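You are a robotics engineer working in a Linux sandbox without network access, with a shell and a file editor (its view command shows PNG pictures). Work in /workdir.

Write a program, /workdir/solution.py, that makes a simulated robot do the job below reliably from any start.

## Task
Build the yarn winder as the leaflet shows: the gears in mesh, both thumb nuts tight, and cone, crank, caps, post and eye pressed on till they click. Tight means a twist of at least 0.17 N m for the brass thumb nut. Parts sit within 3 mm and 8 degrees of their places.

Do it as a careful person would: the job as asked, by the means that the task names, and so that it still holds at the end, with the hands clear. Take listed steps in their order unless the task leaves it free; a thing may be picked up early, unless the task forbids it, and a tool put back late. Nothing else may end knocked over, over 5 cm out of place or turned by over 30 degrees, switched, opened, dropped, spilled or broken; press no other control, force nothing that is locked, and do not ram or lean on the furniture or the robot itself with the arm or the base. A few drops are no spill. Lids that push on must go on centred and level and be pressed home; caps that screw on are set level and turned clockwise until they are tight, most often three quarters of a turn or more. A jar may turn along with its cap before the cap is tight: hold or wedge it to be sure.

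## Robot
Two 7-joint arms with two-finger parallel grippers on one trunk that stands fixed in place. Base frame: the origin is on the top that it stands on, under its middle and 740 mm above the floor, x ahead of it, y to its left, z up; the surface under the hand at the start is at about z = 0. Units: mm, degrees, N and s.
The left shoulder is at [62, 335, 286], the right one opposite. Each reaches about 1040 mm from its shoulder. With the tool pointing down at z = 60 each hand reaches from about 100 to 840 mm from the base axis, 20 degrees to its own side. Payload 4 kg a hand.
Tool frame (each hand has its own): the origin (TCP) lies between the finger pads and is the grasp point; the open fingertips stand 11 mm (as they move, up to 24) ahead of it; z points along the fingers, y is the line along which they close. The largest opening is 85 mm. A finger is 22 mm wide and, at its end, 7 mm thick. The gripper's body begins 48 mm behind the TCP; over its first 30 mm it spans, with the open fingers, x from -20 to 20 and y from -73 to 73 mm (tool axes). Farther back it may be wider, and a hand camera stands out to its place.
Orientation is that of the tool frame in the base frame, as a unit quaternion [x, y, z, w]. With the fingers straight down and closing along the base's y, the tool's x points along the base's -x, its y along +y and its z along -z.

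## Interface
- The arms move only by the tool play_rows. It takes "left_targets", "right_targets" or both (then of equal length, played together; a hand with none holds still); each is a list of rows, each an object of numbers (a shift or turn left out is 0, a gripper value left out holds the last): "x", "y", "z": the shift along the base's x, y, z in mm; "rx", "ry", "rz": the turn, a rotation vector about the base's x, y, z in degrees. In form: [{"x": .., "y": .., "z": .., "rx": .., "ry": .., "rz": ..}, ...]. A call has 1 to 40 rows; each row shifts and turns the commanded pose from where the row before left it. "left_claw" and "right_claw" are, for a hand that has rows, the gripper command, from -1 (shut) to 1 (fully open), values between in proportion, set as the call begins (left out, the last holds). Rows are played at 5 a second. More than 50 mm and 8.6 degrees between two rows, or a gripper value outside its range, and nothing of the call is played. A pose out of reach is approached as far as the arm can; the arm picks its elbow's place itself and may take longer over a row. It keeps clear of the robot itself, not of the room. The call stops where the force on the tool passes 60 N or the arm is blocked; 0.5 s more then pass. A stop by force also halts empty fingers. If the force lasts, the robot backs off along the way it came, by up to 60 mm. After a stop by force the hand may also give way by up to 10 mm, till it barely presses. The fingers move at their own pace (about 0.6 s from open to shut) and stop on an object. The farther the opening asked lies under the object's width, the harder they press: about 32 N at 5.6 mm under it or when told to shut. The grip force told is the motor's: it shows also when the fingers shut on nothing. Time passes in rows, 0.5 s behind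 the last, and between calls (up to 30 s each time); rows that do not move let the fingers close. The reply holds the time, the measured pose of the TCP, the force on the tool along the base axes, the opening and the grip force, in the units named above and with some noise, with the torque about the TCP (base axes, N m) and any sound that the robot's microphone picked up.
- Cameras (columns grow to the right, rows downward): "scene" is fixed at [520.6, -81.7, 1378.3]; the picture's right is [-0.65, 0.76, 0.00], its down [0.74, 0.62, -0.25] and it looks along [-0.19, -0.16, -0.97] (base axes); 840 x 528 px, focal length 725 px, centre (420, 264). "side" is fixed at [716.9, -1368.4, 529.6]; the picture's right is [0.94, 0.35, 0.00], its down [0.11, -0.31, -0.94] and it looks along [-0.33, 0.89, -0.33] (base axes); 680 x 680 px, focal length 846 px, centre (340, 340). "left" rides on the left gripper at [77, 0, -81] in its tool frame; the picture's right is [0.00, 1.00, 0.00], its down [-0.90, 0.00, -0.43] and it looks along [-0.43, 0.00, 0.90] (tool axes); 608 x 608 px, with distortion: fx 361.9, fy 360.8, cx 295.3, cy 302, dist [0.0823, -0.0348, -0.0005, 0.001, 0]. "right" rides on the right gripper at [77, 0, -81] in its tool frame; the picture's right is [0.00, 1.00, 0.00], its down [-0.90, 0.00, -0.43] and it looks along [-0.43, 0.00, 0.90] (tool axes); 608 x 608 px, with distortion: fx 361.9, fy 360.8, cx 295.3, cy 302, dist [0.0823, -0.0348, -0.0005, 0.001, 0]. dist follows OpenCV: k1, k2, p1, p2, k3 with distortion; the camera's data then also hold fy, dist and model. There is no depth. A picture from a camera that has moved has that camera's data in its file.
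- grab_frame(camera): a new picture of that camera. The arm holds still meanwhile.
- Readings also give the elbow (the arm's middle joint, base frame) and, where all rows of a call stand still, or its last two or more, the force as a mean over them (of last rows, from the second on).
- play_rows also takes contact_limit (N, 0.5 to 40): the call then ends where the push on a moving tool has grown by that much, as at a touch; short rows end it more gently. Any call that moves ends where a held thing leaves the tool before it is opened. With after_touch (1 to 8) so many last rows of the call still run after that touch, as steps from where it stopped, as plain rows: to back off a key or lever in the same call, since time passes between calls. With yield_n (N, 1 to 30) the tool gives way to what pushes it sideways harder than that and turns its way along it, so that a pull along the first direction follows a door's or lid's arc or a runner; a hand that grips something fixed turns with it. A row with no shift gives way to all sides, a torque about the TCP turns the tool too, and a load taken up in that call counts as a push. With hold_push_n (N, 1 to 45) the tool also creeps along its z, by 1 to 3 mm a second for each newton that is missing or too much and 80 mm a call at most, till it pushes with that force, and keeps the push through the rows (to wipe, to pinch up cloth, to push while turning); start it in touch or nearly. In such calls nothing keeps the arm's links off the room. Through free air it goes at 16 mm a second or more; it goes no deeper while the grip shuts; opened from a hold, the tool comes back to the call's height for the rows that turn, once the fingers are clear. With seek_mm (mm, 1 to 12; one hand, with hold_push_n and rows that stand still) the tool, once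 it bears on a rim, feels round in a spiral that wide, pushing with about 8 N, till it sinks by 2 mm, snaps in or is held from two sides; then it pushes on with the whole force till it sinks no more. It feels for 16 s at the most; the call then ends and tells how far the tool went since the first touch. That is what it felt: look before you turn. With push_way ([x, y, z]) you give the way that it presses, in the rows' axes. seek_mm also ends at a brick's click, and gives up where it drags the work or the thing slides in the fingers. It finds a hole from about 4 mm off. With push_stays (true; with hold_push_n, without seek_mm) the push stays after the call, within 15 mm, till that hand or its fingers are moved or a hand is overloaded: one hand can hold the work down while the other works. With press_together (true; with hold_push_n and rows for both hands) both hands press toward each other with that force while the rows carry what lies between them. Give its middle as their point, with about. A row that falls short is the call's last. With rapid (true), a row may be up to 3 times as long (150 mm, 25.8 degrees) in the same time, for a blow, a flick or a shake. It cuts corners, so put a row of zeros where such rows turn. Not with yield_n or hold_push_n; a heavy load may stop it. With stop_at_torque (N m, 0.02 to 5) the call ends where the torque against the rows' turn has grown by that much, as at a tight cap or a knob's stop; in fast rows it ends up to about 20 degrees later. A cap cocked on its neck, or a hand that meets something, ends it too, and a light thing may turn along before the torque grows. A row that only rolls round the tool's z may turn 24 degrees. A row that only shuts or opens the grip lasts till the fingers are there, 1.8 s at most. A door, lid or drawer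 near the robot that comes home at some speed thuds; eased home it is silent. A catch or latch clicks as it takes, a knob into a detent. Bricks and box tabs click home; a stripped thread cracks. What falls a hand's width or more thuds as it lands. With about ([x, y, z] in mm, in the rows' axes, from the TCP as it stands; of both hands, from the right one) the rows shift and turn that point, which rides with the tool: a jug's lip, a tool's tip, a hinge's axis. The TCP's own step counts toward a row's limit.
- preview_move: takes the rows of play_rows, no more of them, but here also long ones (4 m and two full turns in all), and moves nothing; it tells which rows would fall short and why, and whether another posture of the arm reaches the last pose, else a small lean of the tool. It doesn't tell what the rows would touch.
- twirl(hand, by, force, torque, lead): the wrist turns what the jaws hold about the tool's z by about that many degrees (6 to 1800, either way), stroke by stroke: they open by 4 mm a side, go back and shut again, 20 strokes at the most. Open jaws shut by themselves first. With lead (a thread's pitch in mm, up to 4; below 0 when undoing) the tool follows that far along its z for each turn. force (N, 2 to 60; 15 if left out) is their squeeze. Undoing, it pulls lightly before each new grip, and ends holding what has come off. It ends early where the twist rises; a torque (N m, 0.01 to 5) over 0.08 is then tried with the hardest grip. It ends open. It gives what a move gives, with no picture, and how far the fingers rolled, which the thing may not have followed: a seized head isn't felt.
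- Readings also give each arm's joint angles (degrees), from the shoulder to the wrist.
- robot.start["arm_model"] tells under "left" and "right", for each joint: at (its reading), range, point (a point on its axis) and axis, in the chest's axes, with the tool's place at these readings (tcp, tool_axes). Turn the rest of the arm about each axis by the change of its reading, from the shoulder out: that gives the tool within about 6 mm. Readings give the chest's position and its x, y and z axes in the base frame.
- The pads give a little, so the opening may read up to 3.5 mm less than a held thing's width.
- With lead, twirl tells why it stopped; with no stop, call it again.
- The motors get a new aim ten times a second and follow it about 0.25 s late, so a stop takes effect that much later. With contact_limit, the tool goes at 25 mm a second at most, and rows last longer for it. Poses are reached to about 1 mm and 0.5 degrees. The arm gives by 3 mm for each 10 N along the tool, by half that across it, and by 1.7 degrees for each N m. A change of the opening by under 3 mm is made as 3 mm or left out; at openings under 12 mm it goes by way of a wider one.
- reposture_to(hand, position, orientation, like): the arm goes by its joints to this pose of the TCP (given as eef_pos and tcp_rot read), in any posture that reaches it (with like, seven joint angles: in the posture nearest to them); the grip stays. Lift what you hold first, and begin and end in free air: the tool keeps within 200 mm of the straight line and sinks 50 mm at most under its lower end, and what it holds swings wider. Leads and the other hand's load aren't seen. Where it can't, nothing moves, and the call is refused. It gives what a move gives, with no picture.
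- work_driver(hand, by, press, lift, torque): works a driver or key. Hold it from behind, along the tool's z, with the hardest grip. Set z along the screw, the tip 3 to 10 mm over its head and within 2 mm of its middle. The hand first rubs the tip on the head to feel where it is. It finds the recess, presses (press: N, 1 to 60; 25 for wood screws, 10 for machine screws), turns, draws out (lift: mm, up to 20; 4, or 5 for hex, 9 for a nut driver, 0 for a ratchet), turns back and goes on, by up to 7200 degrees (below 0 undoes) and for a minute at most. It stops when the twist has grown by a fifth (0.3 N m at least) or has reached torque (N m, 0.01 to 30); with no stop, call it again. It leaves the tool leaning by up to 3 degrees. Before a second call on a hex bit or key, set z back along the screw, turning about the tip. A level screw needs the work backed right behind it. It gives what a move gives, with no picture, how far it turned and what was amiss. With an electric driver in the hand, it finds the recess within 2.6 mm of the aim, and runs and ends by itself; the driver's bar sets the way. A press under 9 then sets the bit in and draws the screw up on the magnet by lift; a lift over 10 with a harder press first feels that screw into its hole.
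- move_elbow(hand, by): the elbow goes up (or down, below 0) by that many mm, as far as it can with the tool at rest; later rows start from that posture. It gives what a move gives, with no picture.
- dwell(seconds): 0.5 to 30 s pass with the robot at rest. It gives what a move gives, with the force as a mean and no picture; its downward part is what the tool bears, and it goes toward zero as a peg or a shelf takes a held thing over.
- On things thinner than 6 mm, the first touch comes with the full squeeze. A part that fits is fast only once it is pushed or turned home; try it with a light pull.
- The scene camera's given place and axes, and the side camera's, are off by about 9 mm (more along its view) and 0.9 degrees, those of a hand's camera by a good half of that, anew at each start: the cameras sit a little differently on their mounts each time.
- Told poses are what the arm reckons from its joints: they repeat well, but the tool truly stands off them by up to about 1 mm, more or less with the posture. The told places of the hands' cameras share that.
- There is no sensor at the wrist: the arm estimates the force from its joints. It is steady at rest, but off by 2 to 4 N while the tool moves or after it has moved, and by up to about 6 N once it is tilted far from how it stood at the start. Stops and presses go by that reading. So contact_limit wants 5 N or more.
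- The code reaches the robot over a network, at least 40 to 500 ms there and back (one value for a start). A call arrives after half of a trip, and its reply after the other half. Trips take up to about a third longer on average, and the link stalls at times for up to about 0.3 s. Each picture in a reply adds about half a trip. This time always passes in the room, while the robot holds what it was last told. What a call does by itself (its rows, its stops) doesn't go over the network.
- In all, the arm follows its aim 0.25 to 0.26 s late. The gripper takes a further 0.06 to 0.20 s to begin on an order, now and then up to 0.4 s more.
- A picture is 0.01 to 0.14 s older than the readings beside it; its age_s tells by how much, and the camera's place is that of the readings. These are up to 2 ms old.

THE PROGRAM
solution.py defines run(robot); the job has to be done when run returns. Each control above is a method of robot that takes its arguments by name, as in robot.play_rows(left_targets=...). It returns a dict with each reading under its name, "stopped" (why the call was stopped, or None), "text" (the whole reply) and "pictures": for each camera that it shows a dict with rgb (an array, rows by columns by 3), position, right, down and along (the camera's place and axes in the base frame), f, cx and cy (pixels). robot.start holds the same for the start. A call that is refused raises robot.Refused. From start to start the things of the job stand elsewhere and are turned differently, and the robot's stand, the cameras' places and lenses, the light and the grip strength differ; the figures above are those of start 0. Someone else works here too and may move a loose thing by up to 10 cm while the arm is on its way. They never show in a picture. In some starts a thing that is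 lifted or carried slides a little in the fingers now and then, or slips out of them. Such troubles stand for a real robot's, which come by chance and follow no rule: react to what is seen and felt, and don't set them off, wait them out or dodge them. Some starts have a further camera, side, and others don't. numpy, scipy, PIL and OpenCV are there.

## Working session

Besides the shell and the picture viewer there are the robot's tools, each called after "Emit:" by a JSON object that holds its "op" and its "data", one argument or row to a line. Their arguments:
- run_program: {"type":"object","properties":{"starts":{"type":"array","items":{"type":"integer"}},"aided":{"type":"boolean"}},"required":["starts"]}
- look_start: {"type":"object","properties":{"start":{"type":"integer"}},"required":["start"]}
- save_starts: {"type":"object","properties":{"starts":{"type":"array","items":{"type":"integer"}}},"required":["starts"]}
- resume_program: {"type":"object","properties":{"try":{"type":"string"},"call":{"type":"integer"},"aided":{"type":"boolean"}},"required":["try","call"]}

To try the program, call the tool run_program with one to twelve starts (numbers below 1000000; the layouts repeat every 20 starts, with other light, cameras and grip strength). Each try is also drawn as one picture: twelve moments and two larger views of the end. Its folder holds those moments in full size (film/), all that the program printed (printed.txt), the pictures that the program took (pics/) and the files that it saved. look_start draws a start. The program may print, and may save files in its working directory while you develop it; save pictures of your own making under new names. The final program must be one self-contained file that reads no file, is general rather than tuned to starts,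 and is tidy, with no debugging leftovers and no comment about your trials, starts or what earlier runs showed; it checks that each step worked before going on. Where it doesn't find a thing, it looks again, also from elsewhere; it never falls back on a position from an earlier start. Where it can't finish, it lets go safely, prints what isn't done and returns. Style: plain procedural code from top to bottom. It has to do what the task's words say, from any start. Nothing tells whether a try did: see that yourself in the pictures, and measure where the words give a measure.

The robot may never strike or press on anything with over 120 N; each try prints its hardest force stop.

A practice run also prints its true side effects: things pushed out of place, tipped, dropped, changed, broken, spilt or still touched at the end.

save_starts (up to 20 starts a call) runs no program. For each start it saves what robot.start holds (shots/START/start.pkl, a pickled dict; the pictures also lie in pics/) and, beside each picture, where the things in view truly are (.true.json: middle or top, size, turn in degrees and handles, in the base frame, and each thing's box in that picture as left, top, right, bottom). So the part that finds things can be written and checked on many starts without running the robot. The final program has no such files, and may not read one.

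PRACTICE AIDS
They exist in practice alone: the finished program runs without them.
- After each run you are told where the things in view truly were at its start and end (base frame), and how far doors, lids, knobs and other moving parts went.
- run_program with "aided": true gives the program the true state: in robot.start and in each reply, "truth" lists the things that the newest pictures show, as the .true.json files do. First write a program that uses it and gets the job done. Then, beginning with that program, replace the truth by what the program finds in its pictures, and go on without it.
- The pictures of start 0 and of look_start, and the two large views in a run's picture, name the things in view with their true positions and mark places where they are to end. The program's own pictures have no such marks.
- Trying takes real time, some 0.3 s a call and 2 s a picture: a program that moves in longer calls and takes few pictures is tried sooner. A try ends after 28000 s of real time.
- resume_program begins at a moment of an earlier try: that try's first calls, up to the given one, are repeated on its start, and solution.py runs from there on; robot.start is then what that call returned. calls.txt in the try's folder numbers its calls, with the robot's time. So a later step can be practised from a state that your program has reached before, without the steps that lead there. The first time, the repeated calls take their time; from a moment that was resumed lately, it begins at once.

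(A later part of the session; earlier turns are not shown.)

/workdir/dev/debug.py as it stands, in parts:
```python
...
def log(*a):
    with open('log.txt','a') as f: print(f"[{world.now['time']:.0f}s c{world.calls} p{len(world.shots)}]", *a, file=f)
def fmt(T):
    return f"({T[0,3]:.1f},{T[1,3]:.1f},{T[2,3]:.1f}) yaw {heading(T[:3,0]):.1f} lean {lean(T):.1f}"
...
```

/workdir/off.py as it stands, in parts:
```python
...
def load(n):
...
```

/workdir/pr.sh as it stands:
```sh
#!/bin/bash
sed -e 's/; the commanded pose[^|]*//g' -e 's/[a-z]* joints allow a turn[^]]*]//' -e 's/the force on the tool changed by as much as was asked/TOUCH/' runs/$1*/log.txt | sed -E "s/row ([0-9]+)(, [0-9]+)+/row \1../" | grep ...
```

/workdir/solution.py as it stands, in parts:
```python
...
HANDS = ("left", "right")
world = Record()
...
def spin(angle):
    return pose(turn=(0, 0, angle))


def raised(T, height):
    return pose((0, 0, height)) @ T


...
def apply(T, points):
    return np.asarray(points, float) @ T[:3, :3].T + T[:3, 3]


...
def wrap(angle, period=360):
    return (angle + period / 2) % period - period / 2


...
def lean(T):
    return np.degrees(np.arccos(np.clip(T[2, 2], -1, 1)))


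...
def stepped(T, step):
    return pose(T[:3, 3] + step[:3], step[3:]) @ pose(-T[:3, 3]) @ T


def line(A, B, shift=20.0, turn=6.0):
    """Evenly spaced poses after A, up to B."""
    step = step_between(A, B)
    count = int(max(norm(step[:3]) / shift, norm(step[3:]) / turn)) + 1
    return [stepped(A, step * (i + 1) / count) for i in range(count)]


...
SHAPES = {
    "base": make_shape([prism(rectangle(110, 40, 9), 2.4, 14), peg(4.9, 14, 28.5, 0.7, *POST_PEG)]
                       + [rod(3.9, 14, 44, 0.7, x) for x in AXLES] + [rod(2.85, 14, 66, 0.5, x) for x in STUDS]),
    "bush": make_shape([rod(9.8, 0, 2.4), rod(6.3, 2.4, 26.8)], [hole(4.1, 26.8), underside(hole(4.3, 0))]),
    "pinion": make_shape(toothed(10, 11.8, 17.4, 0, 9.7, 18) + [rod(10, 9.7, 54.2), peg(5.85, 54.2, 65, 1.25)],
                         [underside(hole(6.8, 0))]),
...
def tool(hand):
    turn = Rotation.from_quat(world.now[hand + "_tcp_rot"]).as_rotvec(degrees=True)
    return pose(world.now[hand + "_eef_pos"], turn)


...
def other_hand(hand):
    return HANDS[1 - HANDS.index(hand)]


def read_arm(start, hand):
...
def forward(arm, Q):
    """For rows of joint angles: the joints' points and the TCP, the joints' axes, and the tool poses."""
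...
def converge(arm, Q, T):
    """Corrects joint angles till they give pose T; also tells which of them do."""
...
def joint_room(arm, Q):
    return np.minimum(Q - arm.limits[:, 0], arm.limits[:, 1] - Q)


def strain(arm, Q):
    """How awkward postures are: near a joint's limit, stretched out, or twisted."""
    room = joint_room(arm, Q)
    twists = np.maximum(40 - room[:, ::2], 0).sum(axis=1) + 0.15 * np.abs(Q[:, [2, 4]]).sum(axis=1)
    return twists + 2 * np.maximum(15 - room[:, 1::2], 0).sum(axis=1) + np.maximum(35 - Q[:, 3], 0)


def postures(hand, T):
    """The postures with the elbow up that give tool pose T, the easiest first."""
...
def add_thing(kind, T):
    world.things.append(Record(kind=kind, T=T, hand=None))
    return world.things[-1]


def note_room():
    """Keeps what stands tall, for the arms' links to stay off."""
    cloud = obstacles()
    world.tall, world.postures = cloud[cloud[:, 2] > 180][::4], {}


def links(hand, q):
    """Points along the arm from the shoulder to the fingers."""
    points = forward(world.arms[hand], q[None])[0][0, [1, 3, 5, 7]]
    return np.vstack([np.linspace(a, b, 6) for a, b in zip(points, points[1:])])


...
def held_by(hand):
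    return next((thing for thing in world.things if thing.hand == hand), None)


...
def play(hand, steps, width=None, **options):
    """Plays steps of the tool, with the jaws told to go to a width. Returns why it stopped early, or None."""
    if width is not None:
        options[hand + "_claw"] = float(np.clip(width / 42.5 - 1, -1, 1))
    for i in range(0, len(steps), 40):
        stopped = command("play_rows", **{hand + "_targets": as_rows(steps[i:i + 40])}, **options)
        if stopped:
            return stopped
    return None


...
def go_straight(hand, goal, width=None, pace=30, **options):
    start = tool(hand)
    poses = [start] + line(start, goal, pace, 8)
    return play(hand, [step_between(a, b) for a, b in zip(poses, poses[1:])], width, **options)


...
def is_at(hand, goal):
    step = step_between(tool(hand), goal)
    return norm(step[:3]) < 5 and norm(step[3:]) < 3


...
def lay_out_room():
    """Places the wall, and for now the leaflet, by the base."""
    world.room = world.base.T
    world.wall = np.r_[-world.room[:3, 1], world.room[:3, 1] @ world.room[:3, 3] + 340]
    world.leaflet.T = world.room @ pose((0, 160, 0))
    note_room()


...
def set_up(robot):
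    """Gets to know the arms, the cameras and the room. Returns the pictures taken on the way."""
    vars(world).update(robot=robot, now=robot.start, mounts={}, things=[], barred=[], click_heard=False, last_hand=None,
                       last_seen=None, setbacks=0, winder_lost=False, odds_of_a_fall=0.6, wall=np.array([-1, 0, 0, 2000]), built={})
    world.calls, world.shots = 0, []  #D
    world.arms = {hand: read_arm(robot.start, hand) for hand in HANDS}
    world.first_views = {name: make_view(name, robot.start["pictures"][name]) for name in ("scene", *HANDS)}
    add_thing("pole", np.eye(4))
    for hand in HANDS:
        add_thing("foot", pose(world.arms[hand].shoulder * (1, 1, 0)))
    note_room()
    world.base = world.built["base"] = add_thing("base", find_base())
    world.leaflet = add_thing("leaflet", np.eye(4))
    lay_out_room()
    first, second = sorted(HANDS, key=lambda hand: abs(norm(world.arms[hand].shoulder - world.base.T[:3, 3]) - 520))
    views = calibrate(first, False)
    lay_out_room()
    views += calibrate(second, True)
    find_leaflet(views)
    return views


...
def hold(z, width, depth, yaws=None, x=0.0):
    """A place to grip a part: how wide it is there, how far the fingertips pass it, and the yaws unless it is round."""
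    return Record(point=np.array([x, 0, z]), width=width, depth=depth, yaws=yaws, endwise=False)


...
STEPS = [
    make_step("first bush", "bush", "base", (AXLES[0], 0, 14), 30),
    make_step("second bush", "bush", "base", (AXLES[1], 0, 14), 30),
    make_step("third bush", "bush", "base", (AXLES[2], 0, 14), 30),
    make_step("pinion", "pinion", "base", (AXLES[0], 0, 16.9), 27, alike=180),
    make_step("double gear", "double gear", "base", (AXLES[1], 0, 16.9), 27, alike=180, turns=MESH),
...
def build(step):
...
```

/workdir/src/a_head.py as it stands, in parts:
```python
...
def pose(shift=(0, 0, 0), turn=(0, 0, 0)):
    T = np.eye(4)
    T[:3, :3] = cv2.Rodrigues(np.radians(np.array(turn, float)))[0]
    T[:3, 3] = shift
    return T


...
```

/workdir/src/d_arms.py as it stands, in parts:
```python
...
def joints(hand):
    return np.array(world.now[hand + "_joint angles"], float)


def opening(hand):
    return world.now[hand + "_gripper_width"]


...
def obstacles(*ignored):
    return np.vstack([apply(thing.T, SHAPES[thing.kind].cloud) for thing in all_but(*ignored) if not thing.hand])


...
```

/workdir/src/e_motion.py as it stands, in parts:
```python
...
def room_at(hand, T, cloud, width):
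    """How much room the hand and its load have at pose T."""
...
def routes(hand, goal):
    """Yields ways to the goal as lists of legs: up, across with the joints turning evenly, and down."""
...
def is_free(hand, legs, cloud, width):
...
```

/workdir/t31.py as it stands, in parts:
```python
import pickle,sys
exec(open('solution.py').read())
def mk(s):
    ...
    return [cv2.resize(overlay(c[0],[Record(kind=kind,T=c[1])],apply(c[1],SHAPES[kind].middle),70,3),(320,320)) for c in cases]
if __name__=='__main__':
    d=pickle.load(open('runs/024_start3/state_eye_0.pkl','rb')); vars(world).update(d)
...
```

```bash
cd /workdir; python3 sm.py 025
```

```text
== 025_start0 [1323s c768 p87] END real 1903 cpu 255 | cone: the left arm found no way / cone: the left arm found no way / The yarn winder is built.
  setup p9: reposture right [132. 7. -6. 95. 1. 78. 42.]
  setup p10: reposture right [-3. 29. -2. 63. 1. 88. 32.]
  setup: 9 search views
  pinion p24: reposture left [100. 24. 2. 72. -1. 84. 88.]
  double gear p27: reposture left [ 87. 29. 2. 63. -1. 88. 103.]
  double gear p27: SETBACK the left arm found no way
  double gear p27: reposture left [ 87. 29. 2. 63. -1. 88. -77.]
  double gear p27: SETBACK the left arm found no way
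  double gear p27: reposture left [ 87. 29. 2. 63. -1. 88. -107.]
  double gear p27: SETBACK the left arm found no way
  cone p51: detour cone right 120 (158,10,20) yaw -145 lean 95 to (169,22,20) yaw -85 lean 95
  cone p52: SETBACK the right arm found no way
  cone p53: detour cone left -60 (170,93,20) yaw -80 lean 95 to (187,-30,-0) yaw -20 lean 0
  cone p53: reposture left [75. 6. 7. 96. -1. 78. 12.]
  cone p53: refused it found no way there; nothing moved
  cone p53: SETBACK the left arm found no way
  cone p53: detour cone left -45 (170,93,20) yaw -80 lean 95 to (187,-30,-0) yaw 0 lean 0
  cone p53: reposture left [74. 7. 6. 94. -1. 78. 12.]
  cone p53: refused it found no way there; nothing moved
  cone p53: SETBACK the left arm found no way
  cone p53: detour cone left 60 (170,93,20) yaw -80 lean 95 to (133,-118,-0) yaw -160 lean 0
  cone p53: reposture left [ -51. -26. -88. 95. -26. 87. -134.]
  cone p53: refused it found no way there; nothing moved
  cone p53: SETBACK the left arm found no way
  cone p53: detour cone left 45 (170,93,20) yaw -80 lean 95 to (187,-30,-0) yaw 20 lean 0
  cone p53: reposture left [ -54. -27. -91. 93. -27. 87. -135.]
  cone p53: refused it found no way there; nothing moved
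  cone p53: SETBACK the left arm found no way
  cone p53: detour cone left -75 (170,93,20) yaw -80 lean 95 to (133,-118,-0) yaw -160 lean 0
  cone p53: reposture left [78. 3. 11. 99. -1. 78. 13.]
  cone p53: refused it found no way there; nothing moved
  cone p53: SETBACK the left arm found no way
  cone p53: detour cone right -75 (170,93,20) yaw -80 lean 95 to (170,93,-0) yaw -40 lean 0
  crank p61: detour crank right -60 (438,-540,13) yaw 82 lean 90 to (205,22,-0) yaw 60 lean 0
  end cap p73: check end cap [ 0. 0. -0.1 0. 0. 0. ] 0.22 [([108.0, 122.0], -47.0, 2)]
  post p73: detour post left 15 (316,167,-0) yaw 25 lean 0 to (187,-30,-0) yaw -80 lean 0
  post p73: reposture left [ 42. 3. 13. 99. -1. 78. -144.]
  eye p78: detour eye right 75 (545,-194,7) yaw 19 lean 90 to (240,22,7) yaw 139 lean 90
  eye p80: detour eye left -75 (240,22,7) yaw 139 lean 90 to (187,-30,6) yaw -140 lean 90
  eye p82: detour eye right -60 (187,-30,6) yaw -140 lean 90 to (240,22,-0) yaw -20 lean 0
== 025_start1 [1267s c540 p87] END real 1511 cpu 225 | green cap: the left arm found no way / green cap: the left arm found no way / The yarn winder is built.
  setup: 5 search views
  second bush p14: detour bush right 30 (168,-232,0) yaw 0 lean 0 to (334,-3,-0) yaw 40 lean 0
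  third bush p19: detour bush right 15 (144,-535,-0) yaw 0 lean 0 to (334,-3,-0) yaw 120 lean 0
  third bush p20: SETBACK the grip on the bush failed
  third bush p20: detour bush right 15 (145,-536,-0) yaw 0 lean 0 to (334,-3,-0) yaw 120 lean 0
  third bush p21: look bush [ 0.5 -0.3 -0. 0. 0. 0. ] fit 0.00 share 1.01 score 0.02
  third bush p21: SETBACK a part is not where it was
  third bush: 1 search views
  third bush p22: detour bush right 30 (149,-443,-0) yaw 0 lean 0 to (334,-3,-0) yaw 100 lean 0
  second spacer p39: detour spacer right 30 (141,-187,-0) yaw 0 lean 0 to (334,-3,-0) yaw -20 lean 0
  second nut p50: detour nut right 15 (187,-466,-0) yaw 0 lean 0 to (334,-3,-0) yaw 100 lean 0
  cone p58: detour cone right -75 (449,-188,21) yaw 152 lean 95 to (234,-4,-0) yaw -60 lean 0
  green cap p63: detour green cap left 0 (204,-317,-0) yaw 0 lean 0 to (309,-153,-0) yaw 20 lean 0
  green cap p63: reposture left [78. 29. 2. 63. -1. 88. -2.]
  green cap p63: SETBACK the left arm found no way
  green cap p63: detour green cap left 0 (204,-317,-0) yaw 0 lean 0 to (309,-153,-0) yaw 0 lean 0
  green cap p63: reposture left [ 78. 29. 2. 63. -1. 88. -17.]
  green cap p63: SETBACK the left arm found no way
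  green cap p63: detour green cap left 0 (204,-317,-0) yaw 0 lean 0 to (309,-153,-0) yaw 40 lean 0
  green cap p63: reposture left [78. 29. 2. 63. -1. 88. 13.]
  green cap p63: SETBACK the left arm found no way
  green cap p63: detour green cap left 0 (204,-317,-0) yaw 0 lean 0 to (309,-153,-0) yaw 0 lean 0
  green cap p63: reposture left [ 78. 29. 2. 63. -1. 88. -32.]
  green cap p63: SETBACK the left arm found no way
  green cap p63: detour green cap left 0 (204,-317,-0) yaw 0 lean 0 to (309,-153,-0) yaw 60 lean 0
  green cap p63: reposture left [78. 29. 2. 63. -1. 88. 28.]
  green cap p63: SETBACK the left arm found no way
  green cap p63: detour green cap left 0 (204,-317,-0) yaw 0 lean 0 to (309,-153,-0) yaw -80 lean 0
  green cap p63: reposture left [ 78. 29. 2. 63. -1. 88. -107.]
  green cap p63: SETBACK the left arm found no way
  green cap p63: detour green cap left 0 (204,-317,-0) yaw 0 lean 0 to (309,-153,-0) yaw -100 lean 0
  green cap p63: reposture left [ 78. 29. 2. 63. -1. 88. -122.]
  green cap p63: SETBACK the left arm found no way
  green cap p63: detour green cap left 0 (204,-317,-0) yaw 0 lean 0 to (309,-153,-0) yaw -120 lean 0
  crank p68: detour crank right 45 (131,-625,13) yaw 129 lean 90 to (259,-4,-0) yaw -60 lean 0
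  end cap p79: check end cap [ 0. 0. 10.2 0. 0. 0. ] 0.20 [([109.0, 122.0], 115.0, 2)]
  eye p82: detour eye right -45 (253,-659,7) yaw -148 lean 90 to (409,-178,-0) yaw 100 lean 0
== 025_start2 [1222s c531 p85] END real 1581 cpu 215 | The yarn winder is built.
  setup: 5 search views
  second spacer p32: detour spacer right 15 (227,-473,-0) yaw 0 lean 0 to (335,-4,-0) yaw 100 lean 0
  cone p49: detour cone left 90 (662,58,20) yaw 174 lean 95 to (260,-29,20) yaw 54 lean 95
  cone p51: detour cone left 45 (260,-29,20) yaw 54 lean 95 to (260,-29,-0) yaw 20 lean 0
  crank p59: detour crank right 90 (82,-472,13) yaw 124 lean 90 to (260,-4,13) yaw 144 lean 90
  crank p61: detour crank left -45 (260,-4,13) yaw 144 lean 90 to (260,-4,-0) yaw -40 lean 0
  crank p63: in hand crank [-1.6 -1.5 0.1 0. -0. 1.9] 0.42 USED [-2. -1.3 0.3 0. -1.3 0.5] 0.59
  crank p65: in hand crank [-0.8 -0.1 -0.4 -0. -0. 0. ] 0.35 USED [ 0.8 -0.1 -2.1 0. 0.2 0.1] 0.52
  crank p66: check crank [0. 0. 2.7 0. 0. 0.4] 0.49 [([73.0, 118.0], -96.0, 0)]
  grip p67: detour grip right 15 (438,-155,-0) yaw 0 lean 0 to (335,-4,-0) yaw 80 lean 0
  end cap p75: check end cap [0. 0. 3.6 0. 0. 0. ] 0.18 [([109.0, 122.0], -101.0, 1)]
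  eye p78: detour eye right 120 (178,-501,7) yaw -25 lean 90 to (360,-4,7) yaw 54 lean 90
  eye p80: detour eye left -60 (360,-4,7) yaw 54 lean 90 to (260,-54,-0) yaw 40 lean 0
  eye p82: in hand eye [ 1.5 -0.3 0. -0. 0. 0.5] 0.23 USED [-1. -0.9 -2.6 -0. 1.6 1.8] 0.46
== 025_start7 [910s c446 p86] END real 889 cpu 153 | hird bush: no hand can get at the bush / Stopped: the third bush could not be built in. Not done: third bush, pinion, double gear, drive gear, first spacer, second spacer, bridge, first nut, second nut, platter, cone, green cap, crank, grip, end cap, post, eye
  setup p14: reposture right [ -54. -26. -83. 98. -25. 86. -146.]
  setup: 14 search views
  third bush p27: stopped: play_rows stopped in row 22 (right hand): the held thing left the tool
  third bush p27: SOUND heard: thud | stopped in row 22 (right hand): the held thing left the tool
  third bush p27: SETBACK the bush slipped out of the fingers
  third bush: 1 search views
  third bush p28: detour bush right -90 (499,-249,10) yaw 45 lean 98 to (273,-14,10) yaw -54 lean 98
  third bush p30: in hand bush [-1.5 -0.1 0. -0. 0. -0. ] 0.48 USED [-0.9 0. 0.4 0. 4.1 -0.5] 0.69
  third bush p30: detour bush right 90 (273,-14,10) yaw -54 lean 98 to (273,-14,9) yaw -54 lean 98
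  third bush p32: detour bush right 90 (273,-14,9) yaw -54 lean 98 to (273,-14,9) yaw -54 lean 98
  third bush p34: detour bush right 90 (273,-14,9) yaw -54 lean 98 to (273,-14,9) yaw -54 lean 98
  third bush p36: in hand bush [-0.6 0.4 -0. -0. 0. 1. ] 0.50 USED [-1.1 0.5 0.9 -0. 2.1 0.2] 0.68
  third bush p36: detour bush right 90 (273,-14,9) yaw -54 lean 98 to (273,-14,9) yaw -54 lean 98
  third bush p38: detour bush right 90 (273,-14,9) yaw -54 lean 98 to (273,-14,9) yaw -54 lean 98
  third bush p40: detour bush right 90 (273,-14,9) yaw -54 lean 98 to (273,-14,9) yaw -54 lean 98
  third bush p42: detour bush right 90 (273,-14,9) yaw -54 lean 98 to (273,-14,9) yaw -54 lean 98
  third bush p44: SETBACK the bush could not be brought to hand
  third bush p44: detour bush right 90 (273,-14,9) yaw -54 lean 98 to (273,-14,9) yaw -54 lean 98
  third bush p46: detour bush right 90 (273,-14,9) yaw -54 lean 98 to (273,-14,9) yaw -54 lean 98
  third bush p48: detour bush right 90 (273,-14,9) yaw -54 lean 98 to (273,-14,9) yaw -54 lean 98
  third bush p50: detour bush right 90 (273,-14,9) yaw -54 lean 98 to (273,-14,9) yaw -54 lean 98
  third bush p52: detour bush right 90 (273,-14,9) yaw -54 lean 98 to (273,-14,9) yaw -54 lean 98
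  third bush p54: detour bush right 90 (273,-14,9) yaw -54 lean 98 to (273,-14,9) yaw -54 lean 98
  third bush p56: detour bush right 90 (273,-14,9) yaw -54 lean 98 to (273,-14,9) yaw -54 lean 98
  third bush p58: detour bush right 90 (273,-14,9) yaw -54 lean 98 to (273,-14,8) yaw -54 lean 98
  third bush p60: SETBACK the bush could not be brought to hand
  third bush p60: detour bush right 90 (273,-14,8) yaw -54 lean 98 to (273,-14,8) yaw -54 lean 98
  third bush p62: detour bush right 90 (273,-14,8) yaw -54 lean 98 to (273,-14,8) yaw -54 lean 98
  third bush p64: detour bush right 90 (273,-14,8) yaw -54 lean 98 to (273,-14,8) yaw -54 lean 98
  third bush p66: detour bush right 90 (273,-14,8) yaw -54 lean 98 to (273,-14,8) yaw -54 lean 98
  third bush p68: detour bush right 90 (273,-14,8) yaw -54 lean 98 to (273,-14,8) yaw -54 lean 98
  third bush p70: detour bush right 90 (273,-14,8) yaw -54 lean 98 to (273,-14,8) yaw -54 lean 98
  third bush p72: detour bush right 90 (273,-14,8) yaw -54 lean 98 to (273,-14,8) yaw -54 lean 98
  third bush p74: detour bush right 90 (273,-14,8) yaw -54 lean 98 to (273,-14,8) yaw -54 lean 98
  third bush p76: SETBACK the bush could not be brought to hand
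  third bush p76: detour bush right 90 (273,-14,8) yaw -54 lean 98 to (273,-14,8) yaw -54 lean 98
  third bush p78: detour bush right 90 (273,-14,8) yaw -54 lean 98 to (273,-14,8) yaw -54 lean 98
  third bush p80: detour bush right 90 (273,-14,8) yaw -54 lean 98 to (273,-14,8) yaw -54 lean 98
  third bush p82: detour bush right 90 (273,-14,8) yaw -54 lean 98 to (273,-14,8) yaw -54 lean 98
  third bush p84: detour bush right 90 (273,-14,8) yaw -54 lean 98 to (273,-14,7) yaw -54 lean 98
  third bush p86: SETBACK no hand can get at the bush
  third bush p86: SETBACK no hand can get at the bush
  third bush p86: SETBACK no hand can get at the bush
  third bush p86: SETBACK no hand can get at the bush
  third bush p86: SETBACK no hand can get at the bush
```

```bash
cd /workdir && grep -h "preview" runs/025_start[01]/log.txt | sed -E 's/^\[[0-9]+s c[0-9]+ (p[0-9]+)\] +preview: /\1 /' | sed -E 's/[0-9]+(\.[0-9]+)?/N/2g' | cut -c1-260 | sort | uniq -c | sort -rn | head -24; W=330 ./pr.sh 025_start1 | grep -m1 -A16 "detour green cap" | cut -c1-330 | awk 'NR<4||NR>6' | head -12
```

```text
     25 p53 right hand would fall short: row N, N, N, N, N, N, N, N, N, N, N, N, N, N, N, N, N, N (row N: the arm would meet the other arm; short by N mm and N degrees; another posture of the arm reaches the last pose)
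     16 p53 right hand would fall short: row N, N, N, N, N, N, N, N, N, N, N, N, N, N, N, N, N, N, N (row N: the arm would meet the other arm; short by N mm and N degrees; another posture of the arm reaches the last pose)
     14 p53 right hand would fall short: row N, N, N, N, N, N, N, N, N, N, N, N, N, N, N, N (row N: the arm would meet the other arm; short by N mm and N degrees; another posture of the arm reaches the last pose)
     11 p53 right hand would fall short: row N, N, N, N (row N: the arm would meet the other arm; short by N mm and N degrees; another posture of the arm reaches the last pose)
     10 p53 right hand would fall short: row N, N, N, N, N, N, N, N, N, N, N, N, N, N, N, N, N, N, N, N, N, N, N, N, N, N, N, N, N, N, N, N, N, N, N, N (row N: the arm would meet the other arm; short by N mm and N degrees; another posture of the arm reaches the last p
      9 p53 right hand would fall short: row N, N, N, N, N, N, N, N, N, N, N, N, N, N, N, N, N, N, N, N (row N: the arm would meet the other arm; short by N mm and N degrees; another posture of the arm reaches the last pose)
      9 p53 right hand would fall short: row N, N, N, N, N (row N: the arm would meet the other arm; short by N mm and N degrees; another posture of the arm reaches the last pose)
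      8 p53 right hand would fall short: row N, N, N, N, N, N, N (row N: the arm would meet the other arm; short by N mm and N degrees; another posture of the arm reaches the last pose)
      7 p53 right hand would fall short: row N, N, N, N, N, N, N, N, N, N, N (row N: the arm would meet the other arm; short by N mm and N degrees; another posture of the arm reaches the last pose)
      7 p53 right hand would fall short: row N, N, N, N, N, N, N, N, N (row N: the arm would meet the other arm; short by N mm and N degrees; another posture of the arm reaches the last pose)
      6 p53 right hand would fall short: row N, N, N, N, N, N, N, N, N, N, N, N, N, N, N, N, N, N, N, N, N, N, N, N, N, N, N, N, N, N (row N: the arm would meet the other arm; short by N mm and N degrees; another posture of the arm reaches the last pose)
      6 p53 right hand would fall short: row N, N, N, N, N, N, N, N, N, N, N, N, N, N, N, N, N (row N: the arm would meet the other arm; short by N mm and N degrees; another posture of the arm reaches the last pose)
      6 p53 right hand would fall short: row N, N, N, N, N, N, N, N, N, N, N, N (row N: the arm would meet the other arm; short by N mm and N degrees; another posture of the arm reaches the last pose)
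      6 p53 right hand would fall short: row N, N, N, N, N, N (row N: the arm would meet the other arm; short by N mm and N degrees; another posture of the arm reaches the last pose)
      5 p53 right hand would fall short: row N, N, N, N, N, N, N, N, N, N, N, N, N, N, N, N, N, N, N, N, N, N, N, N, N, N, N, N, N (row N: the arm would meet the other arm; short by N mm and N degrees; another posture of the arm reaches the last pose)
      4 p53 right hand would fall short: row N, N, N, N, N, N, N, N, N, N, N, N, N, N, N, N, N, N, N, N, N (row N: the arm would meet the other arm; short by N mm and N degrees; another posture of the arm reaches the last pose)
      4 p53 right hand would fall short: row N, N, N, N, N, N, N, N, N, N (row N: the arm would meet the other arm; short by N mm and N degrees; another posture of the arm reaches the last pose)
      4 p53 left hand would fall short: row N, N, N, N, N, N, N, N, N (row N: the arm would meet the other arm; short by N mm and N degrees; no clear posture reaches the last pose from here; it does with the tool turned by [-N, -N, N] degrees about the base axes)
      3 p53 right hand would fall short: row N, N, N, N, N, N, N, N, N, N, N, N, N, N, N, N, N, N, N, N, N, N, N, N, N, N, N (row N: the arm would meet the other arm; short by N mm and N degrees; another posture of the arm reaches the last pose)
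      3 p53 right hand would fall short: row N, N, N, N, N, N, N, N, N, N, N, N, N, N, N, N, N, N, N, N, N, N, N, N, N, N (row N: the arm would meet the other arm; short by N mm and N degrees; another posture of the arm reaches the last pose)
      3 p53 right hand would fall short: row N, N, N, N, N, N, N, N (row N: the arm would meet the other arm; short by N mm and N degrees; another posture of the arm reaches the last pose)
      3 p53 left hand would fall short: row N, N, N, N, N, N, N, N, N, N, N, N, N, N (row N: the arm would meet the other arm; short by N mm and N degrees; no clear posture reaches the last pose from here; it does with the tool turned by [N, -N, -N] degrees about the 
      2 p53 right hand would fall short: row N, N, N, N, N, N, N, N, N, N, N, N, N, N, N, N, N, N, N, N, N, N, N, N, N, N, N, N (row N: the arm would meet the other arm; short by N mm and N degrees; another posture of the arm reaches the last pose)
      2 p53 right hand would fall short: row N, N, N, N, N, N, N, N, N, N, N, N, N, N, N, N, N, N, N, N, N, N, N, N (row N: the arm would meet the other arm; short by N mm and N degrees; another posture of the arm reaches the last pose)
[959s c397 p63] detour green cap left 0 (204.5,-317.5,-0.3) yaw 0.0 lean 0.0 to (309.9,-153.9,-0.4) yaw 20.0 lean 0.0
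[971s c401 p63]    reposture left [78. 29.  2. 63. -1. 88. -2.]
[978s c402 p63] SETBACK the left arm found no way
[984s c405 p63] SETBACK the left arm found no way
[984s c405 p63] STEP green cap 2 call 468
[984s c405 p63] detour green cap left 0 (204.5,-317.5,-0.3) yaw 0.0 lean 0.0 to (309.9,-153.9,-0.4) yaw 40.0 lean 0.0
[989s c407 p63]    reposture left [78. 29.  2. 63. -1. 88. 13.]
[991s c408 p63] SETBACK the left arm found no way
[991s c408 p63] STEP green cap 3 call 471
[991s c408 p63] detour green cap left 0 (204.5,-317.5,-0.3) yaw 0.0 lean 0.0 to (309.9,-153.9,-0.4) yaw 0.0 lean 0.0
[996s c410 p63]    reposture left [ 78.  29.   2.  63.  -1.  88. -32.]
[999s c411 p63] SETBACK the left arm found no way
```

```bash
cd /workdir && cat > pr.sh <<'EOF'
#!/bin/bash
sed -E -e 's/; the commanded pose[^|]*//g' -e 's/[a-z]* joints allow a turn[^]]*]//' -e 's/the force on the tool changed by as much as was asked/TOUCH/' -e 's/row ([0-9]+)(, [0-9]+)+/row \1../' -e 's/ +/ /g' -e 's/hand would fall short: //' runs/$1*/log.txt | grep -v "stopped: play_rows stopped in row .*TOUCH" | cut -c1-${W:-240}
EOF
W=200 ./pr.sh 025_start0 | grep "preview" | sed -E 's/^\[[0-9]+s c[0-9]+ (p[0-9]+)\] +preview: /\1 /' | sed -E 's/row [0-9.]+//g; s/short by.*//' | sort | uniq -c; echo; W=200 ./pr.sh 025_start0 | grep " p27\]" | head -12;  W=200 ./pr.sh 025_start0 | grep " p5[23]\]" | grep -v preview | head -12; W=200 ./pr.sh 025_start1 | grep -c "p63.*preview"
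```

```text
     21 p53 left  (: the arm would meet the other arm; 
    173 p53 right  (: the arm would meet the other arm; 
      1 p59 right  (: the arm would meet the other arm; 

[314s c102 p27] winder [0.3 0. 0. 0. 0. 0. ] 0.74
[314s c102 p27] check pinion [ 0. 0. -0.4 0. 0. -0.4] 0.54 [([17.0, 82.0], -45.0, 0)]
[314s c102 p27] STEP double gear 0 call 129
[319s c104 p27] reposture left [ 87. 29. 2. 63. -1. 88. 103.]
[325s c105 p27] SETBACK the left arm found no way
[325s c105 p27] STEP double gear 1 call 132
[328s c107 p27] reposture left [ 87. 29. 2. 63. -1. 88. -77.]
[337s c108 p27] SETBACK the left arm found no way
[337s c108 p27] STEP double gear 2 call 135
[340s c110 p27] reposture left [ 87. 29. 2. 63. -1. 88. -107.]
[342s c111 p27] SETBACK the left arm found no way
[342s c111 p27] STEP double gear 3 call 138
[835s c350 p52] look cone [ 1. 0.3 -0.4 -0. 0. -0.1] fit 0.76 share 1.01 score 0.82
[841s c353 p52] grip cone right tilt 120 [-0.3 0.2 1. -0.3 -0.2 -0. ] F [1.81, -0.29, 1.92] M [0.17, 0.28, -0.14] w 34.0 g 31.2
[843s c356 p52] SETBACK the right arm found no way
[856s c360 p53] in hand cone [-0.6 -0.5 -0. -0. 0. -0.2] 0.72 loose 0.77
[859s c362 p53] set down cone [ 0.1 0.2 0. 0.3 0.4 -0.1] F [1.0, -1.1, 2.2] M [0.3, 0.26, -0.14] w 34.0 g 31.2
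[861s c364 p53] STEP cone 1 call 417
[861s c364 p53] detour cone left -60 (170.0,93.4,20.5) yaw -80.0 lean 95.7 to (187.2,-30.5,-0.4) yaw -20.0 lean 0.0
[876s c404 p53] reposture left [75. 6. 7. 96. -1. 78. 12.]
[876s c404 p53] refused it found no way there; nothing moved
[876s c404 p53] SETBACK the left arm found no way
[876s c404 p53] STEP cone 2 call 457
[876s c404 p53] detour cone left -45 (170.0,93.4,20.5) yaw -80.0 lean 95.7 to (187.2,-30.5,-0.4) yaw 0.0 lean 0.0
0
```

View /workdir/runs/025_start0/film.png

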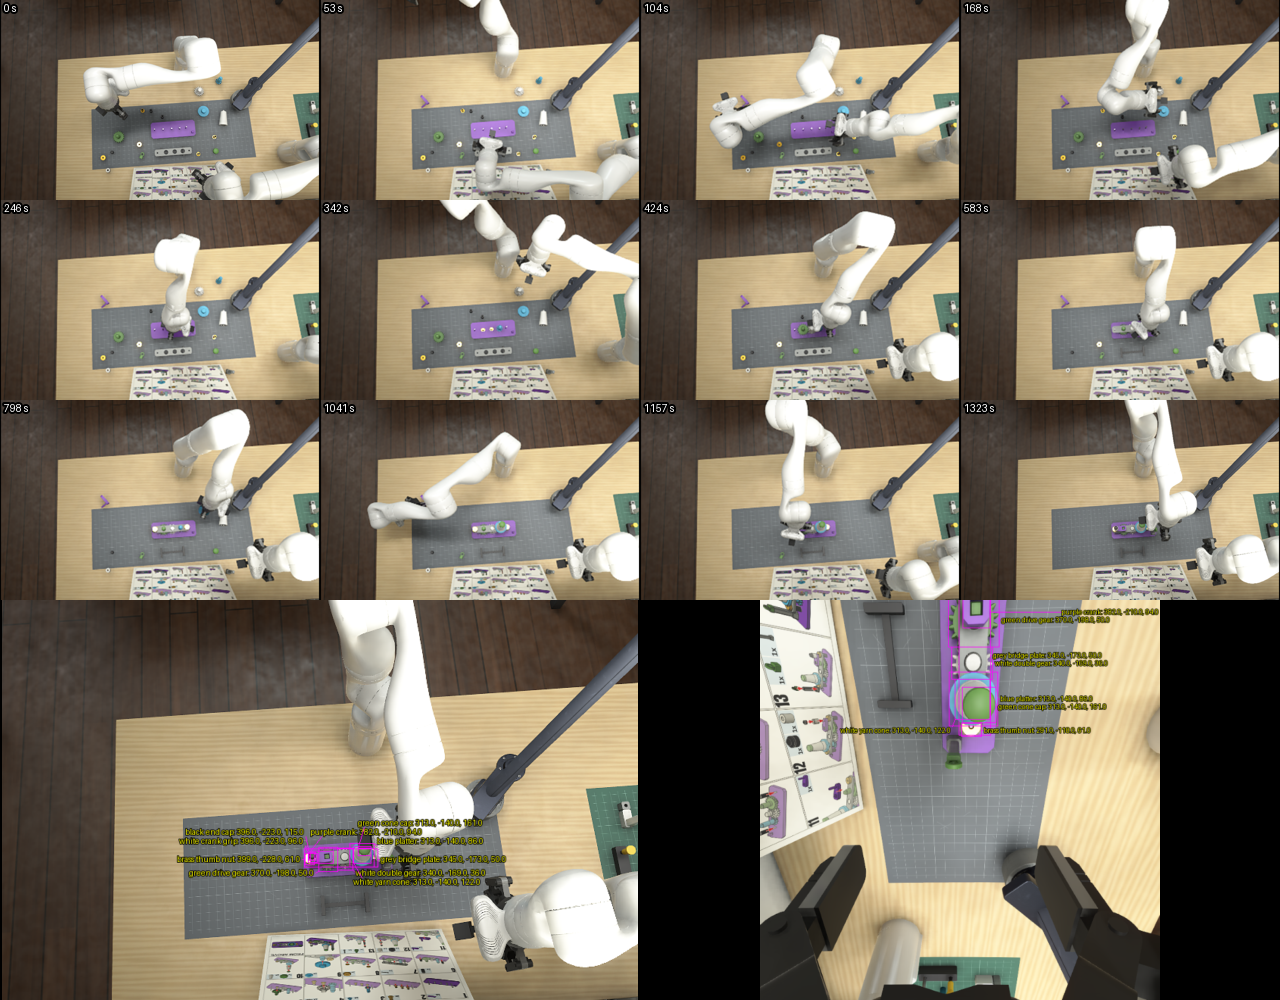

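```bash
cd /workdir && ls v/*.pkl | tr '\n' ' '; grep -n "map" t24.py | head -5; python3 - <<'EOF'
import pickle
d=pickle.load(open('/workdir/v/map0.pkl','rb')); print(type(d), list(d)[:20] if isinstance(d,dict) else d[:2])
s=pickle.load(open('/workdir/shots/0/start.pkl','rb')); print(list(s))
EOF
ls shots | tr '\n' ' '
```

```text
v/g0.pkl v/g1.pkl v/g17.pkl v/g18.pkl v/g2.pkl v/g6.pkl v/g7.pkl v/g9.pkl v/map0.pkl v/map1.pkl v/map10.pkl v/map17.pkl v/map18.pkl v/map2.pkl v/map3.pkl v/map30.pkl v/map4.pkl v/map5.pkl v/map6.pkl v/map7.pkl v/map8.pkl v/map9.pkl v/st.pkl 18:    pickle.dump([(p.kind,p.T) for p in world.things],open(f'v/map{n}.pkl','wb'))
<class 'list'> [('pole', array([[1., 0., 0., 0.],
       [0., 1., 0., 0.],
       [0., 0., 1., 0.],
       [0., 0., 0., 1.]])), ('foot', array([[  1. ,   0. ,   0. ,  60.1],
       [  0. ,   1. ,   0. , 330. ],
       [  0. ,   0. ,   1. ,   0. ],
       [  0. ,   0. ,   0. ,   1. ]]))]
['stopped', 'text', 'time', 'left_eef_pos', 'left_tcp_rot', 'left_ft_force', 'left_torque', 'left_gripper_width', 'left_grip_force', 'left_joint angles', 'left_elbow', 'right_eef_pos', 'right_tcp_rot', 'right_ft_force', 'right_torque', 'right_gripper_width', 'right_grip_force', 'right_joint angles', 'right_elbow', 'chest position', 'chest axes', 'pictures', 'arm_model']
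0 1 10 11 12 13 14 15 16 17 18 19 2 20 21 22 23 24 25 26 27 28 29 3 30 31 32 33 34 35 36 37 38 39 4 5 6 7 8 9 
```

```bash
cd /workdir && cat > fake.py <<'EOF'
"""offline planner test: python3 fake.py layout[,layout..] [drop kind attitude-index x y]"""
import pickle,sys,time,os
exec(open('solution.py').read())
LOG=[]
def log(*a):
    LOG.append(' '.join(map(str,a)))
    if os.environ.get('V'): print('   ',LOG[-1][:200])
def keep(*a): pass
def save_state(n): pass
def readings(h): return ''
def said(): return ''
class Fake:
    class Refused(Exception): pass
    def __init__(s,start): s.start=start; s.q={h:np.array(start[h+'_joint angles'],float) for h in HANDS}; s.w={h:85. for h in HANDS}; s.t=0
    def reply(s,stopped=None):
        r={'stopped':stopped,'text':'','time':s.t}
        for h in HANDS:
            T=forward(world.arms[h],s.q[h][None])[2][0]
            r[h+'_eef_pos']=T[:3,3]; r[h+'_tcp_rot']=Rotation.from_matrix(T[:3,:3]).as_quat(); r[h+'_joint angles']=s.q[h]; r[h+'_gripper_width']=s.w[h]
        return r
    def meets(s,h,q):
        d=lambda q:cdist(links(h,q)[2:],links(other_hand(h),s.q[other_hand(h)])).min()
        return d(q)<135 and d(q)<d(s.q[h])-3
    def walk(s,h,rows):
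        arm=world.arms[h]; q=s.q[h]; T=forward(arm,q[None])[2][0]
        for r in rows:
            G=stepped(T,np.array([r[k] for k in ('x','y','z','rx','ry','rz')]))
            for B in line(T,G,60,12):
                Q,ok=converge(arm,q[None],B); Q=q+wrap(Q-q); P=postures(h,B)
                if len(P):
                    i=np.argmin(np.abs(P-Q).sum(axis=1)+0.3*strain(arm,P))
                    if np.abs(P[i]-Q[0]).max()<45: Q,ok=P[i][None],[True]
                if not ok[0] or joint_room(arm,Q).min()<-2: return q,'short: reach'
                if s.meets(h,Q[0]): return q,'short: other arm'
                q=Q[0]
            T=G
        return q,None
    def play_rows(s,**k):
        h='left' if 'left_targets' in k else 'right'
        s.q[h],why=s.walk(h,k[h+'_targets']); s.t+=0.5+len(k[h+'_targets'])/5
        if h+'_claw' in k: s.w[h]=(k[h+'_claw']+1)*42.5
        if held_by(h): s.w[h]=held_by(h).width
        return s.reply(why)
    def preview_move(s,**k):
        h='left' if 'left_targets' in k else 'right'
        return {'text':s.walk(h,k[h+'_targets'])[1] or 'ok'}
    def reposture_to(s,hand,position,orientation,like):
        if any(s.meets(hand,q) for q in np.linspace(s.q[hand],like,8)[-1:]): raise s.Refused('other arm')
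        s.q[hand]=np.array(like); s.t+=5; return s.reply()
def photograph(h): return None
def look_at_loose_part(p,v): pass
def look_at_held_part(p,v): pass
def look_at_winder(v): pass
def look_at_support(s,v): pass
_set_jaws=set_jaws
def set_jaws(h,w):
    if w==0 and GRIP: world.robot.w[h]=GRIP[0]; world.now=world.robot.reply()
    else: _set_jaws(h,w)
GRIP=[]; _grip=grip
def grip(part,hand,grasp):
    GRIP[:]=[grasp.hold.width]; _grip(part,hand,grasp); GRIP[:]=[]
def work_down(part,step,seat):
    go_straight(part.hand,seat@inv(part.in_hand)); return is_at(part.hand,seat@inv(part.in_hand))
def push(h,f,**k): world.click_heard=True
def screw_down(part,step,seat):
    T=tool(part.hand); go_straight(part.hand,T@spin(step.sweep)); ok=is_at(part.hand,T@spin(step.sweep)); go_straight(part.hand,T); return ok
def height_as_seen(part,step,seat,hand):
    part.hand,part.T,world.built[step.name]=None,seat,part; set_jaws(hand,part.width+8); go_straight(hand,raised(tool(hand),50)); return 0
def load(n):
    start=pickle.load(open(f'shots/{n}/start.pkl','rb')); things=pickle.load(open(f'v/map{n}.pkl','rb')); robot=Fake(start)
    src=open('solution.py').read(); init=src[src.index('    vars(world).update(robot=robot'):src.index('    world.calls, world.shots')]
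    exec(init.strip(),globals(),{'robot':robot}); world.calls,world.shots=0,[]
    world.arms={h:read_arm(start,h) for h in HANDS}; world.now=robot.reply()
    for k,T in things:
        t=add_thing(k,T)
        if k=='eye' and lean(T)>10: t.T=raised(T,-apply(T,SHAPES[k].corners)[:,2].min())
        if k=='base': world.base=world.built['base']=t
        if k=='leaflet': world.leaflet=t
    L=world.leaflet.T; lay_out_room(); world.leaflet.T=L; note_room(); LOG.clear()
import builtins,io,contextlib
def go(steps):
    t0=time.time(); res='OK'
    with contextlib.redirect_stdout(sys.stdout if os.environ.get('V') else io.StringIO()):
        try:
            for step in steps: build(step)
        except DeadEnd as e: res=f'DEAD {e}'
    step=''; notes=[]
    for l in LOG:
        if l.startswith('STEP'): step=l[5:].split(' call')[0][:-2]
        if l.startswith('SETBACK'): notes.append(step+':'+l[8:])
    det={}
    for l in LOG:
        if l.startswith('detour'): k=l.split(' left')[0].split(' right')[0][7:]; det[k]=det.get(k,0)+1
    cnt={x:notes.count(x) for x in notes}
    return f"{res} cpu {time.time()-t0:.0f} t {world.robot.t:.0f} prev-short {sum('short' in l for l in LOG)} repost {sum('reposture' in l for l in LOG)} detours {det} {cnt or ''}"
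if __name__=='__main__':
    for n in sys.argv[1].split(','):
        load(int(n)); print(n,go(STEPS),flush=True)
EOF
export OMP_NUM_THREADS=1; (timeout 560 python3 fake.py 0,1,2,3,4,5,6 > v/f1.txt 2>&1 &  timeout 560 python3 fake.py 7,8,9,10,17,18 > v/f2.txt 2>&1; wait); cat v/f1.txt v/f2.txt
```

```text
0 DEAD the first bush could not be built in cpu 39 t 1 prev-short 41 repost 10 detours {} {'first bush:the right arm found no way': 10}
Traceback (most recent call last):
  File "/workdir/fake.py", line 98, in <module>
    load(int(n)); print(n,go(STEPS),flush=True)
                          ~~^^^^^^^
  File "/workdir/fake.py", line 85, in go
    for step in steps: build(step)
                       ~~~~~^^^^^^
  File "<string>", line 1878, in build
  File "<string>", line 1869, in tidy_up
  File "<string>", line 1233, in search
  File "<string>", line 889, in look_down
  File "<string>", line 880, in view_from
AttributeError: 'types.SimpleNamespace' object has no attribute 'first_views'
7 DEAD the crank could not be built in cpu 106 t 469 prev-short 6 repost 3 detours {'double gear': 4, 'nut': 1, 'platter': 1, 'cone': 1, 'crank': 12} {'double gear:the left arm found no way': 3, 'green cap:the right arm found no way': 1, 'crank:the crank could not be brought to hand': 1, 'crank:no hand can get at the crank': 9}
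8 DEAD the cone could not be built in cpu 97 t 517 prev-short 52 repost 2 detours {'spacer': 1, 'cone': 2} {'double gear:the right arm found no way': 1, 'cone:the cone would not go on': 10}
9 OK cpu 133 t 516 prev-short 47 repost 6 detours {'bush': 1, 'drive gear': 1, 'cone': 1, 'crank': 3, 'eye': 1} {'cone:the right arm found no way': 1, 'grip:the left arm found no way': 3, 'eye:the right arm found no way': 3}
Traceback (most recent call last):
  File "/workdir/fake.py", line 98, in <module>
    load(int(n)); print(n,go(STEPS),flush=True)
                          ~~^^^^^^^
  File "/workdir/fake.py", line 85, in go
    for step in steps: build(step)
                       ~~~~~^^^^^^
  File "<string>", line 1878, in build
  File "<string>", line 1869, in tidy_up
  File "<string>", line 1233, in search
  File "<string>", line 889, in look_down
  File "<string>", line 880, in view_from
AttributeError: 'types.SimpleNamespace' object has no attribute 'first_views'
```

```bash
cd /workdir && export OMP_NUM_THREADS=1; python3 - <<'EOF'
import pickle,glob,collections
for n in (0,1,2,3,4,5,6,7,8,9,10,17,18,30):
    m=pickle.load(open(f'v/map{n}.pkl','rb')); print(n,len(m),end='; ')
for r,n in (('025_start0',0),('025_start1',1),('025_start2',2),('025_start7',7)):
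    d=pickle.load(open(f'runs/{r}/state_first_bush_0.pkl','rb')); pickle.dump([(t.kind,t.T) for t in d['things']],open(f'v/map{n}.pkl','wb'))
import shutil; shutil.copy('v/map30.pkl','v/map10.pkl')
EOF
cat > t32.py <<'EOF'
import sys
__name__='x'; exec(open('fake.py').read())
def why(hand,goal,width):
    cloud=obstacles(); print('start',fmt(tool(hand)),joints(hand).round(),'goal',fmt(goal),'room',room_at(hand,goal,cloud,width),'other',fmt(tool(other_hand(hand))))
    for legs in list(routes(hand,goal))[::2][:10]:
        print('  route',[fmt(l[-1])[:22] for l in legs],[round(min(room_at(hand,T,cloud,width) for T in l)) for l in legs],is_free(hand,legs,cloud,width))
_reach=reach
class Stop(Exception): pass
def reach(hand,goal,width=None,work=None):
    try: _reach(hand,goal,width,work)
    except Setback:
        print(LOG[-4:]); why(hand,goal,max(opening(hand),width or 0)); raise Stop
for n in sys.argv[1].split(','):
    load(int(n))
    try: print(go(STEPS))
    except Stop: pass
EOF
timeout 280 python3 t32.py 0,1 > v/f1.txt & timeout 280 python3 t32.py 7,9 > v/f2.txt; wait; cut -c1-250 v/f1.txt v/f2.txt
```

```text
0 25; 1 24; 2 25; 3 25; 4 25; 5 25; 6 24; 7 25; 8 25; 9 25; 10 24; 17 24; 18 25; 30 25; 
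```

```bash
cd /workdir && export OMP_NUM_THREADS=1; sed -i "s/^    except Setback:$/    except Setback:\n        sys.stdout=sys.__stdout__/" t32.py; sed -i 's/^__name__=.x.; //; s/^exec(open(.fake.py.).read())/exec(open("fake.py").read().split("if __name__")[0])/' t32.py; head -3 t32.py; (time timeout 400 python3 -u t32.py 0,1) > v/f1.txt 2>&1 & timeout 400 python3 -u t32.py 7,9 > v/f2.txt 2>&1; wait; cut -c1-250 v/f1.txt v/f2.txt
```

```text
import sys
exec(open("fake.py").read().split("if __name__")[0])
def why(hand,goal,width):
['grip pinion left tilt 0 [-0.  0. -0. -0. -0.  0.] ', 'hover [-0.  0. 30. -0. -0.  0.] ', 'STEP double gear 0 call 59', '   reposture left [ 87.  29.   2.  63.  -1.  88. 103.]']
start (97.9,-188.6,330.0) yaw 172.1 lean 180.0 [ 87.  29.   2.  63.  -1.  88. 103.] goal (97.9,-189.5,102.1) yaw 172.1 lean 180.0 room 21.214436167299922 other (134.8,-753.5,340.0) yaw -80.0 lean 180.0
  route ['(97.9,-188.6,330.0) ya', '(97.9,-189.5,330.0) ya', '(97.9,-189.5,102.1) ya'] [23, 23, 6] False
  route ['(97.9,-188.6,380.0) ya', '(97.9,-189.5,380.0) ya', '(97.9,-189.5,102.1) ya'] [24, 30, 6] False
  route ['(97.9,-188.6,330.0) ya', '(97.9,-188.6,330.0) ya', '(97.9,-189.5,102.1) ya'] [23, 23, 6] False
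  route ['(97.9,-188.6,380.0) ya', '(97.9,-188.6,380.0) ya', '(97.9,-189.5,102.1) ya'] [24, 30, 6] False
['pushed [ 0.  0. -0. -0.  0. -0.]', 'STEP green cap 0 call 205', 'detour green cap left 0 (204.5,-317.5,-0.3) yaw 0.0 lean 0.0 to (309.5,-154.5,-0.5) yaw 20.0 lean 0.0', '   reposture left [78. 29.  2. 63. -1. 88. -2.]']
start (173.2,-177.5,330.0) yaw -75.0 lean 180.0 [78. 29.  2. 63. -1. 88. -2.] goal (204.5,-317.5,80.5) yaw -75.0 lean 180.0 room 16.05284393043175 other (-269.5,-606.4,340.0) yaw -140.0 lean 180.0
  route ['(173.2,-177.5,330.0) y', '(173.2,-177.5,330.0) y', '(204.5,-317.5,80.5) ya'] [30, 30, 0] False
  route ['(173.2,-177.5,380.0) y', '(173.2,-177.5,380.0) y', '(204.5,-317.5,80.5) ya'] [30, 30, 0] False

real	1m35.803s
user	1m34.912s
sys	0m0.080s
['hover [-0. -0. 30.  0. -0.  0.] ', 'STEP double gear 0 call 46', 'detour double gear left 0 (89.7,-184.5,-0.1) yaw -70.6 lean 0.0 to (275.7,-85.1,-0.5) yaw -40.0 lean 0.0', '   reposture left [88. 29.  2. 64. -1. 87. 90.]']
start (89.7,-184.5,330.0) yaw -175.6 lean 180.0 [88. 29.  2. 64. -1. 87. 90.] goal (89.7,-184.5,102.2) yaw -175.6 lean 180.0 room 19.616633833331438 other (134.7,-753.4,340.0) yaw -80.0 lean 180.0
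  route ['(89.7,-184.5,330.0) ya', '(89.7,-184.5,330.0) ya', '(89.7,-184.5,102.2) ya'] [8, 8, 2] False
  route ['(89.7,-184.5,380.0) ya', '(89.7,-184.5,380.0) ya', '(89.7,-184.5,102.2) ya'] [12, 30, 2] False
['STEP cone 0 call 173', 'detour cone right -90 (133.0,109.5,20.9) yaw 131.8 lean 95.7 to (361.0,94.6,-0.4) yaw 160.0 lean 0.0', '   reposture right [85. 25. -2. 70.  1. 85. 45.]', 'grip cone right tilt -90 [-0. -0. -0.  0. -0.  0.] ']
start (92.8,154.4,65.5) yaw 131.8 lean 174.3 [88. 43. -1. 92.  6. 49. 39.] goal (346.4,99.9,88.6) yaw 164.7 lean 90.0 room 13.278262946107802 other (134.8,753.5,340.0) yaw 80.0 lean 180.0
  route ['(92.8,154.4,380.0) yaw', '(346.4,99.9,380.0) yaw', '(346.4,99.9,88.6) yaw '] [7, 6, 0] False
  route ['(92.8,154.4,88.6) yaw ', '(346.4,99.9,88.6) yaw ', '(346.4,99.9,88.6) yaw '] [11, 21, 0] False
  route ['(92.8,154.4,110.0) yaw', '(346.4,99.9,110.0) yaw', '(346.4,99.9,88.6) yaw '] [10, 12, 0] False
  route ['(92.8,154.4,150.0) yaw', '(346.4,99.9,150.0) yaw', '(346.4,99.9,88.6) yaw '] [8, 9, 0] False
  route ['(92.8,154.4,200.0) yaw', '(346.4,99.9,200.0) yaw', '(346.4,99.9,88.6) yaw '] [8, 9, 0] False
  route ['(92.8,154.4,250.0) yaw', '(346.4,99.9,250.0) yaw', '(346.4,99.9,88.6) yaw '] [8, 9, 0] False
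  route ['(92.8,154.4,310.0) yaw', '(346.4,99.9,310.0) yaw', '(346.4,99.9,88.6) yaw '] [8, 30, 0] False
  route ['(92.8,154.4,380.0) yaw', '(346.4,99.9,380.0) yaw', '(346.4,99.9,88.6) yaw '] [7, 30, 0] False
```

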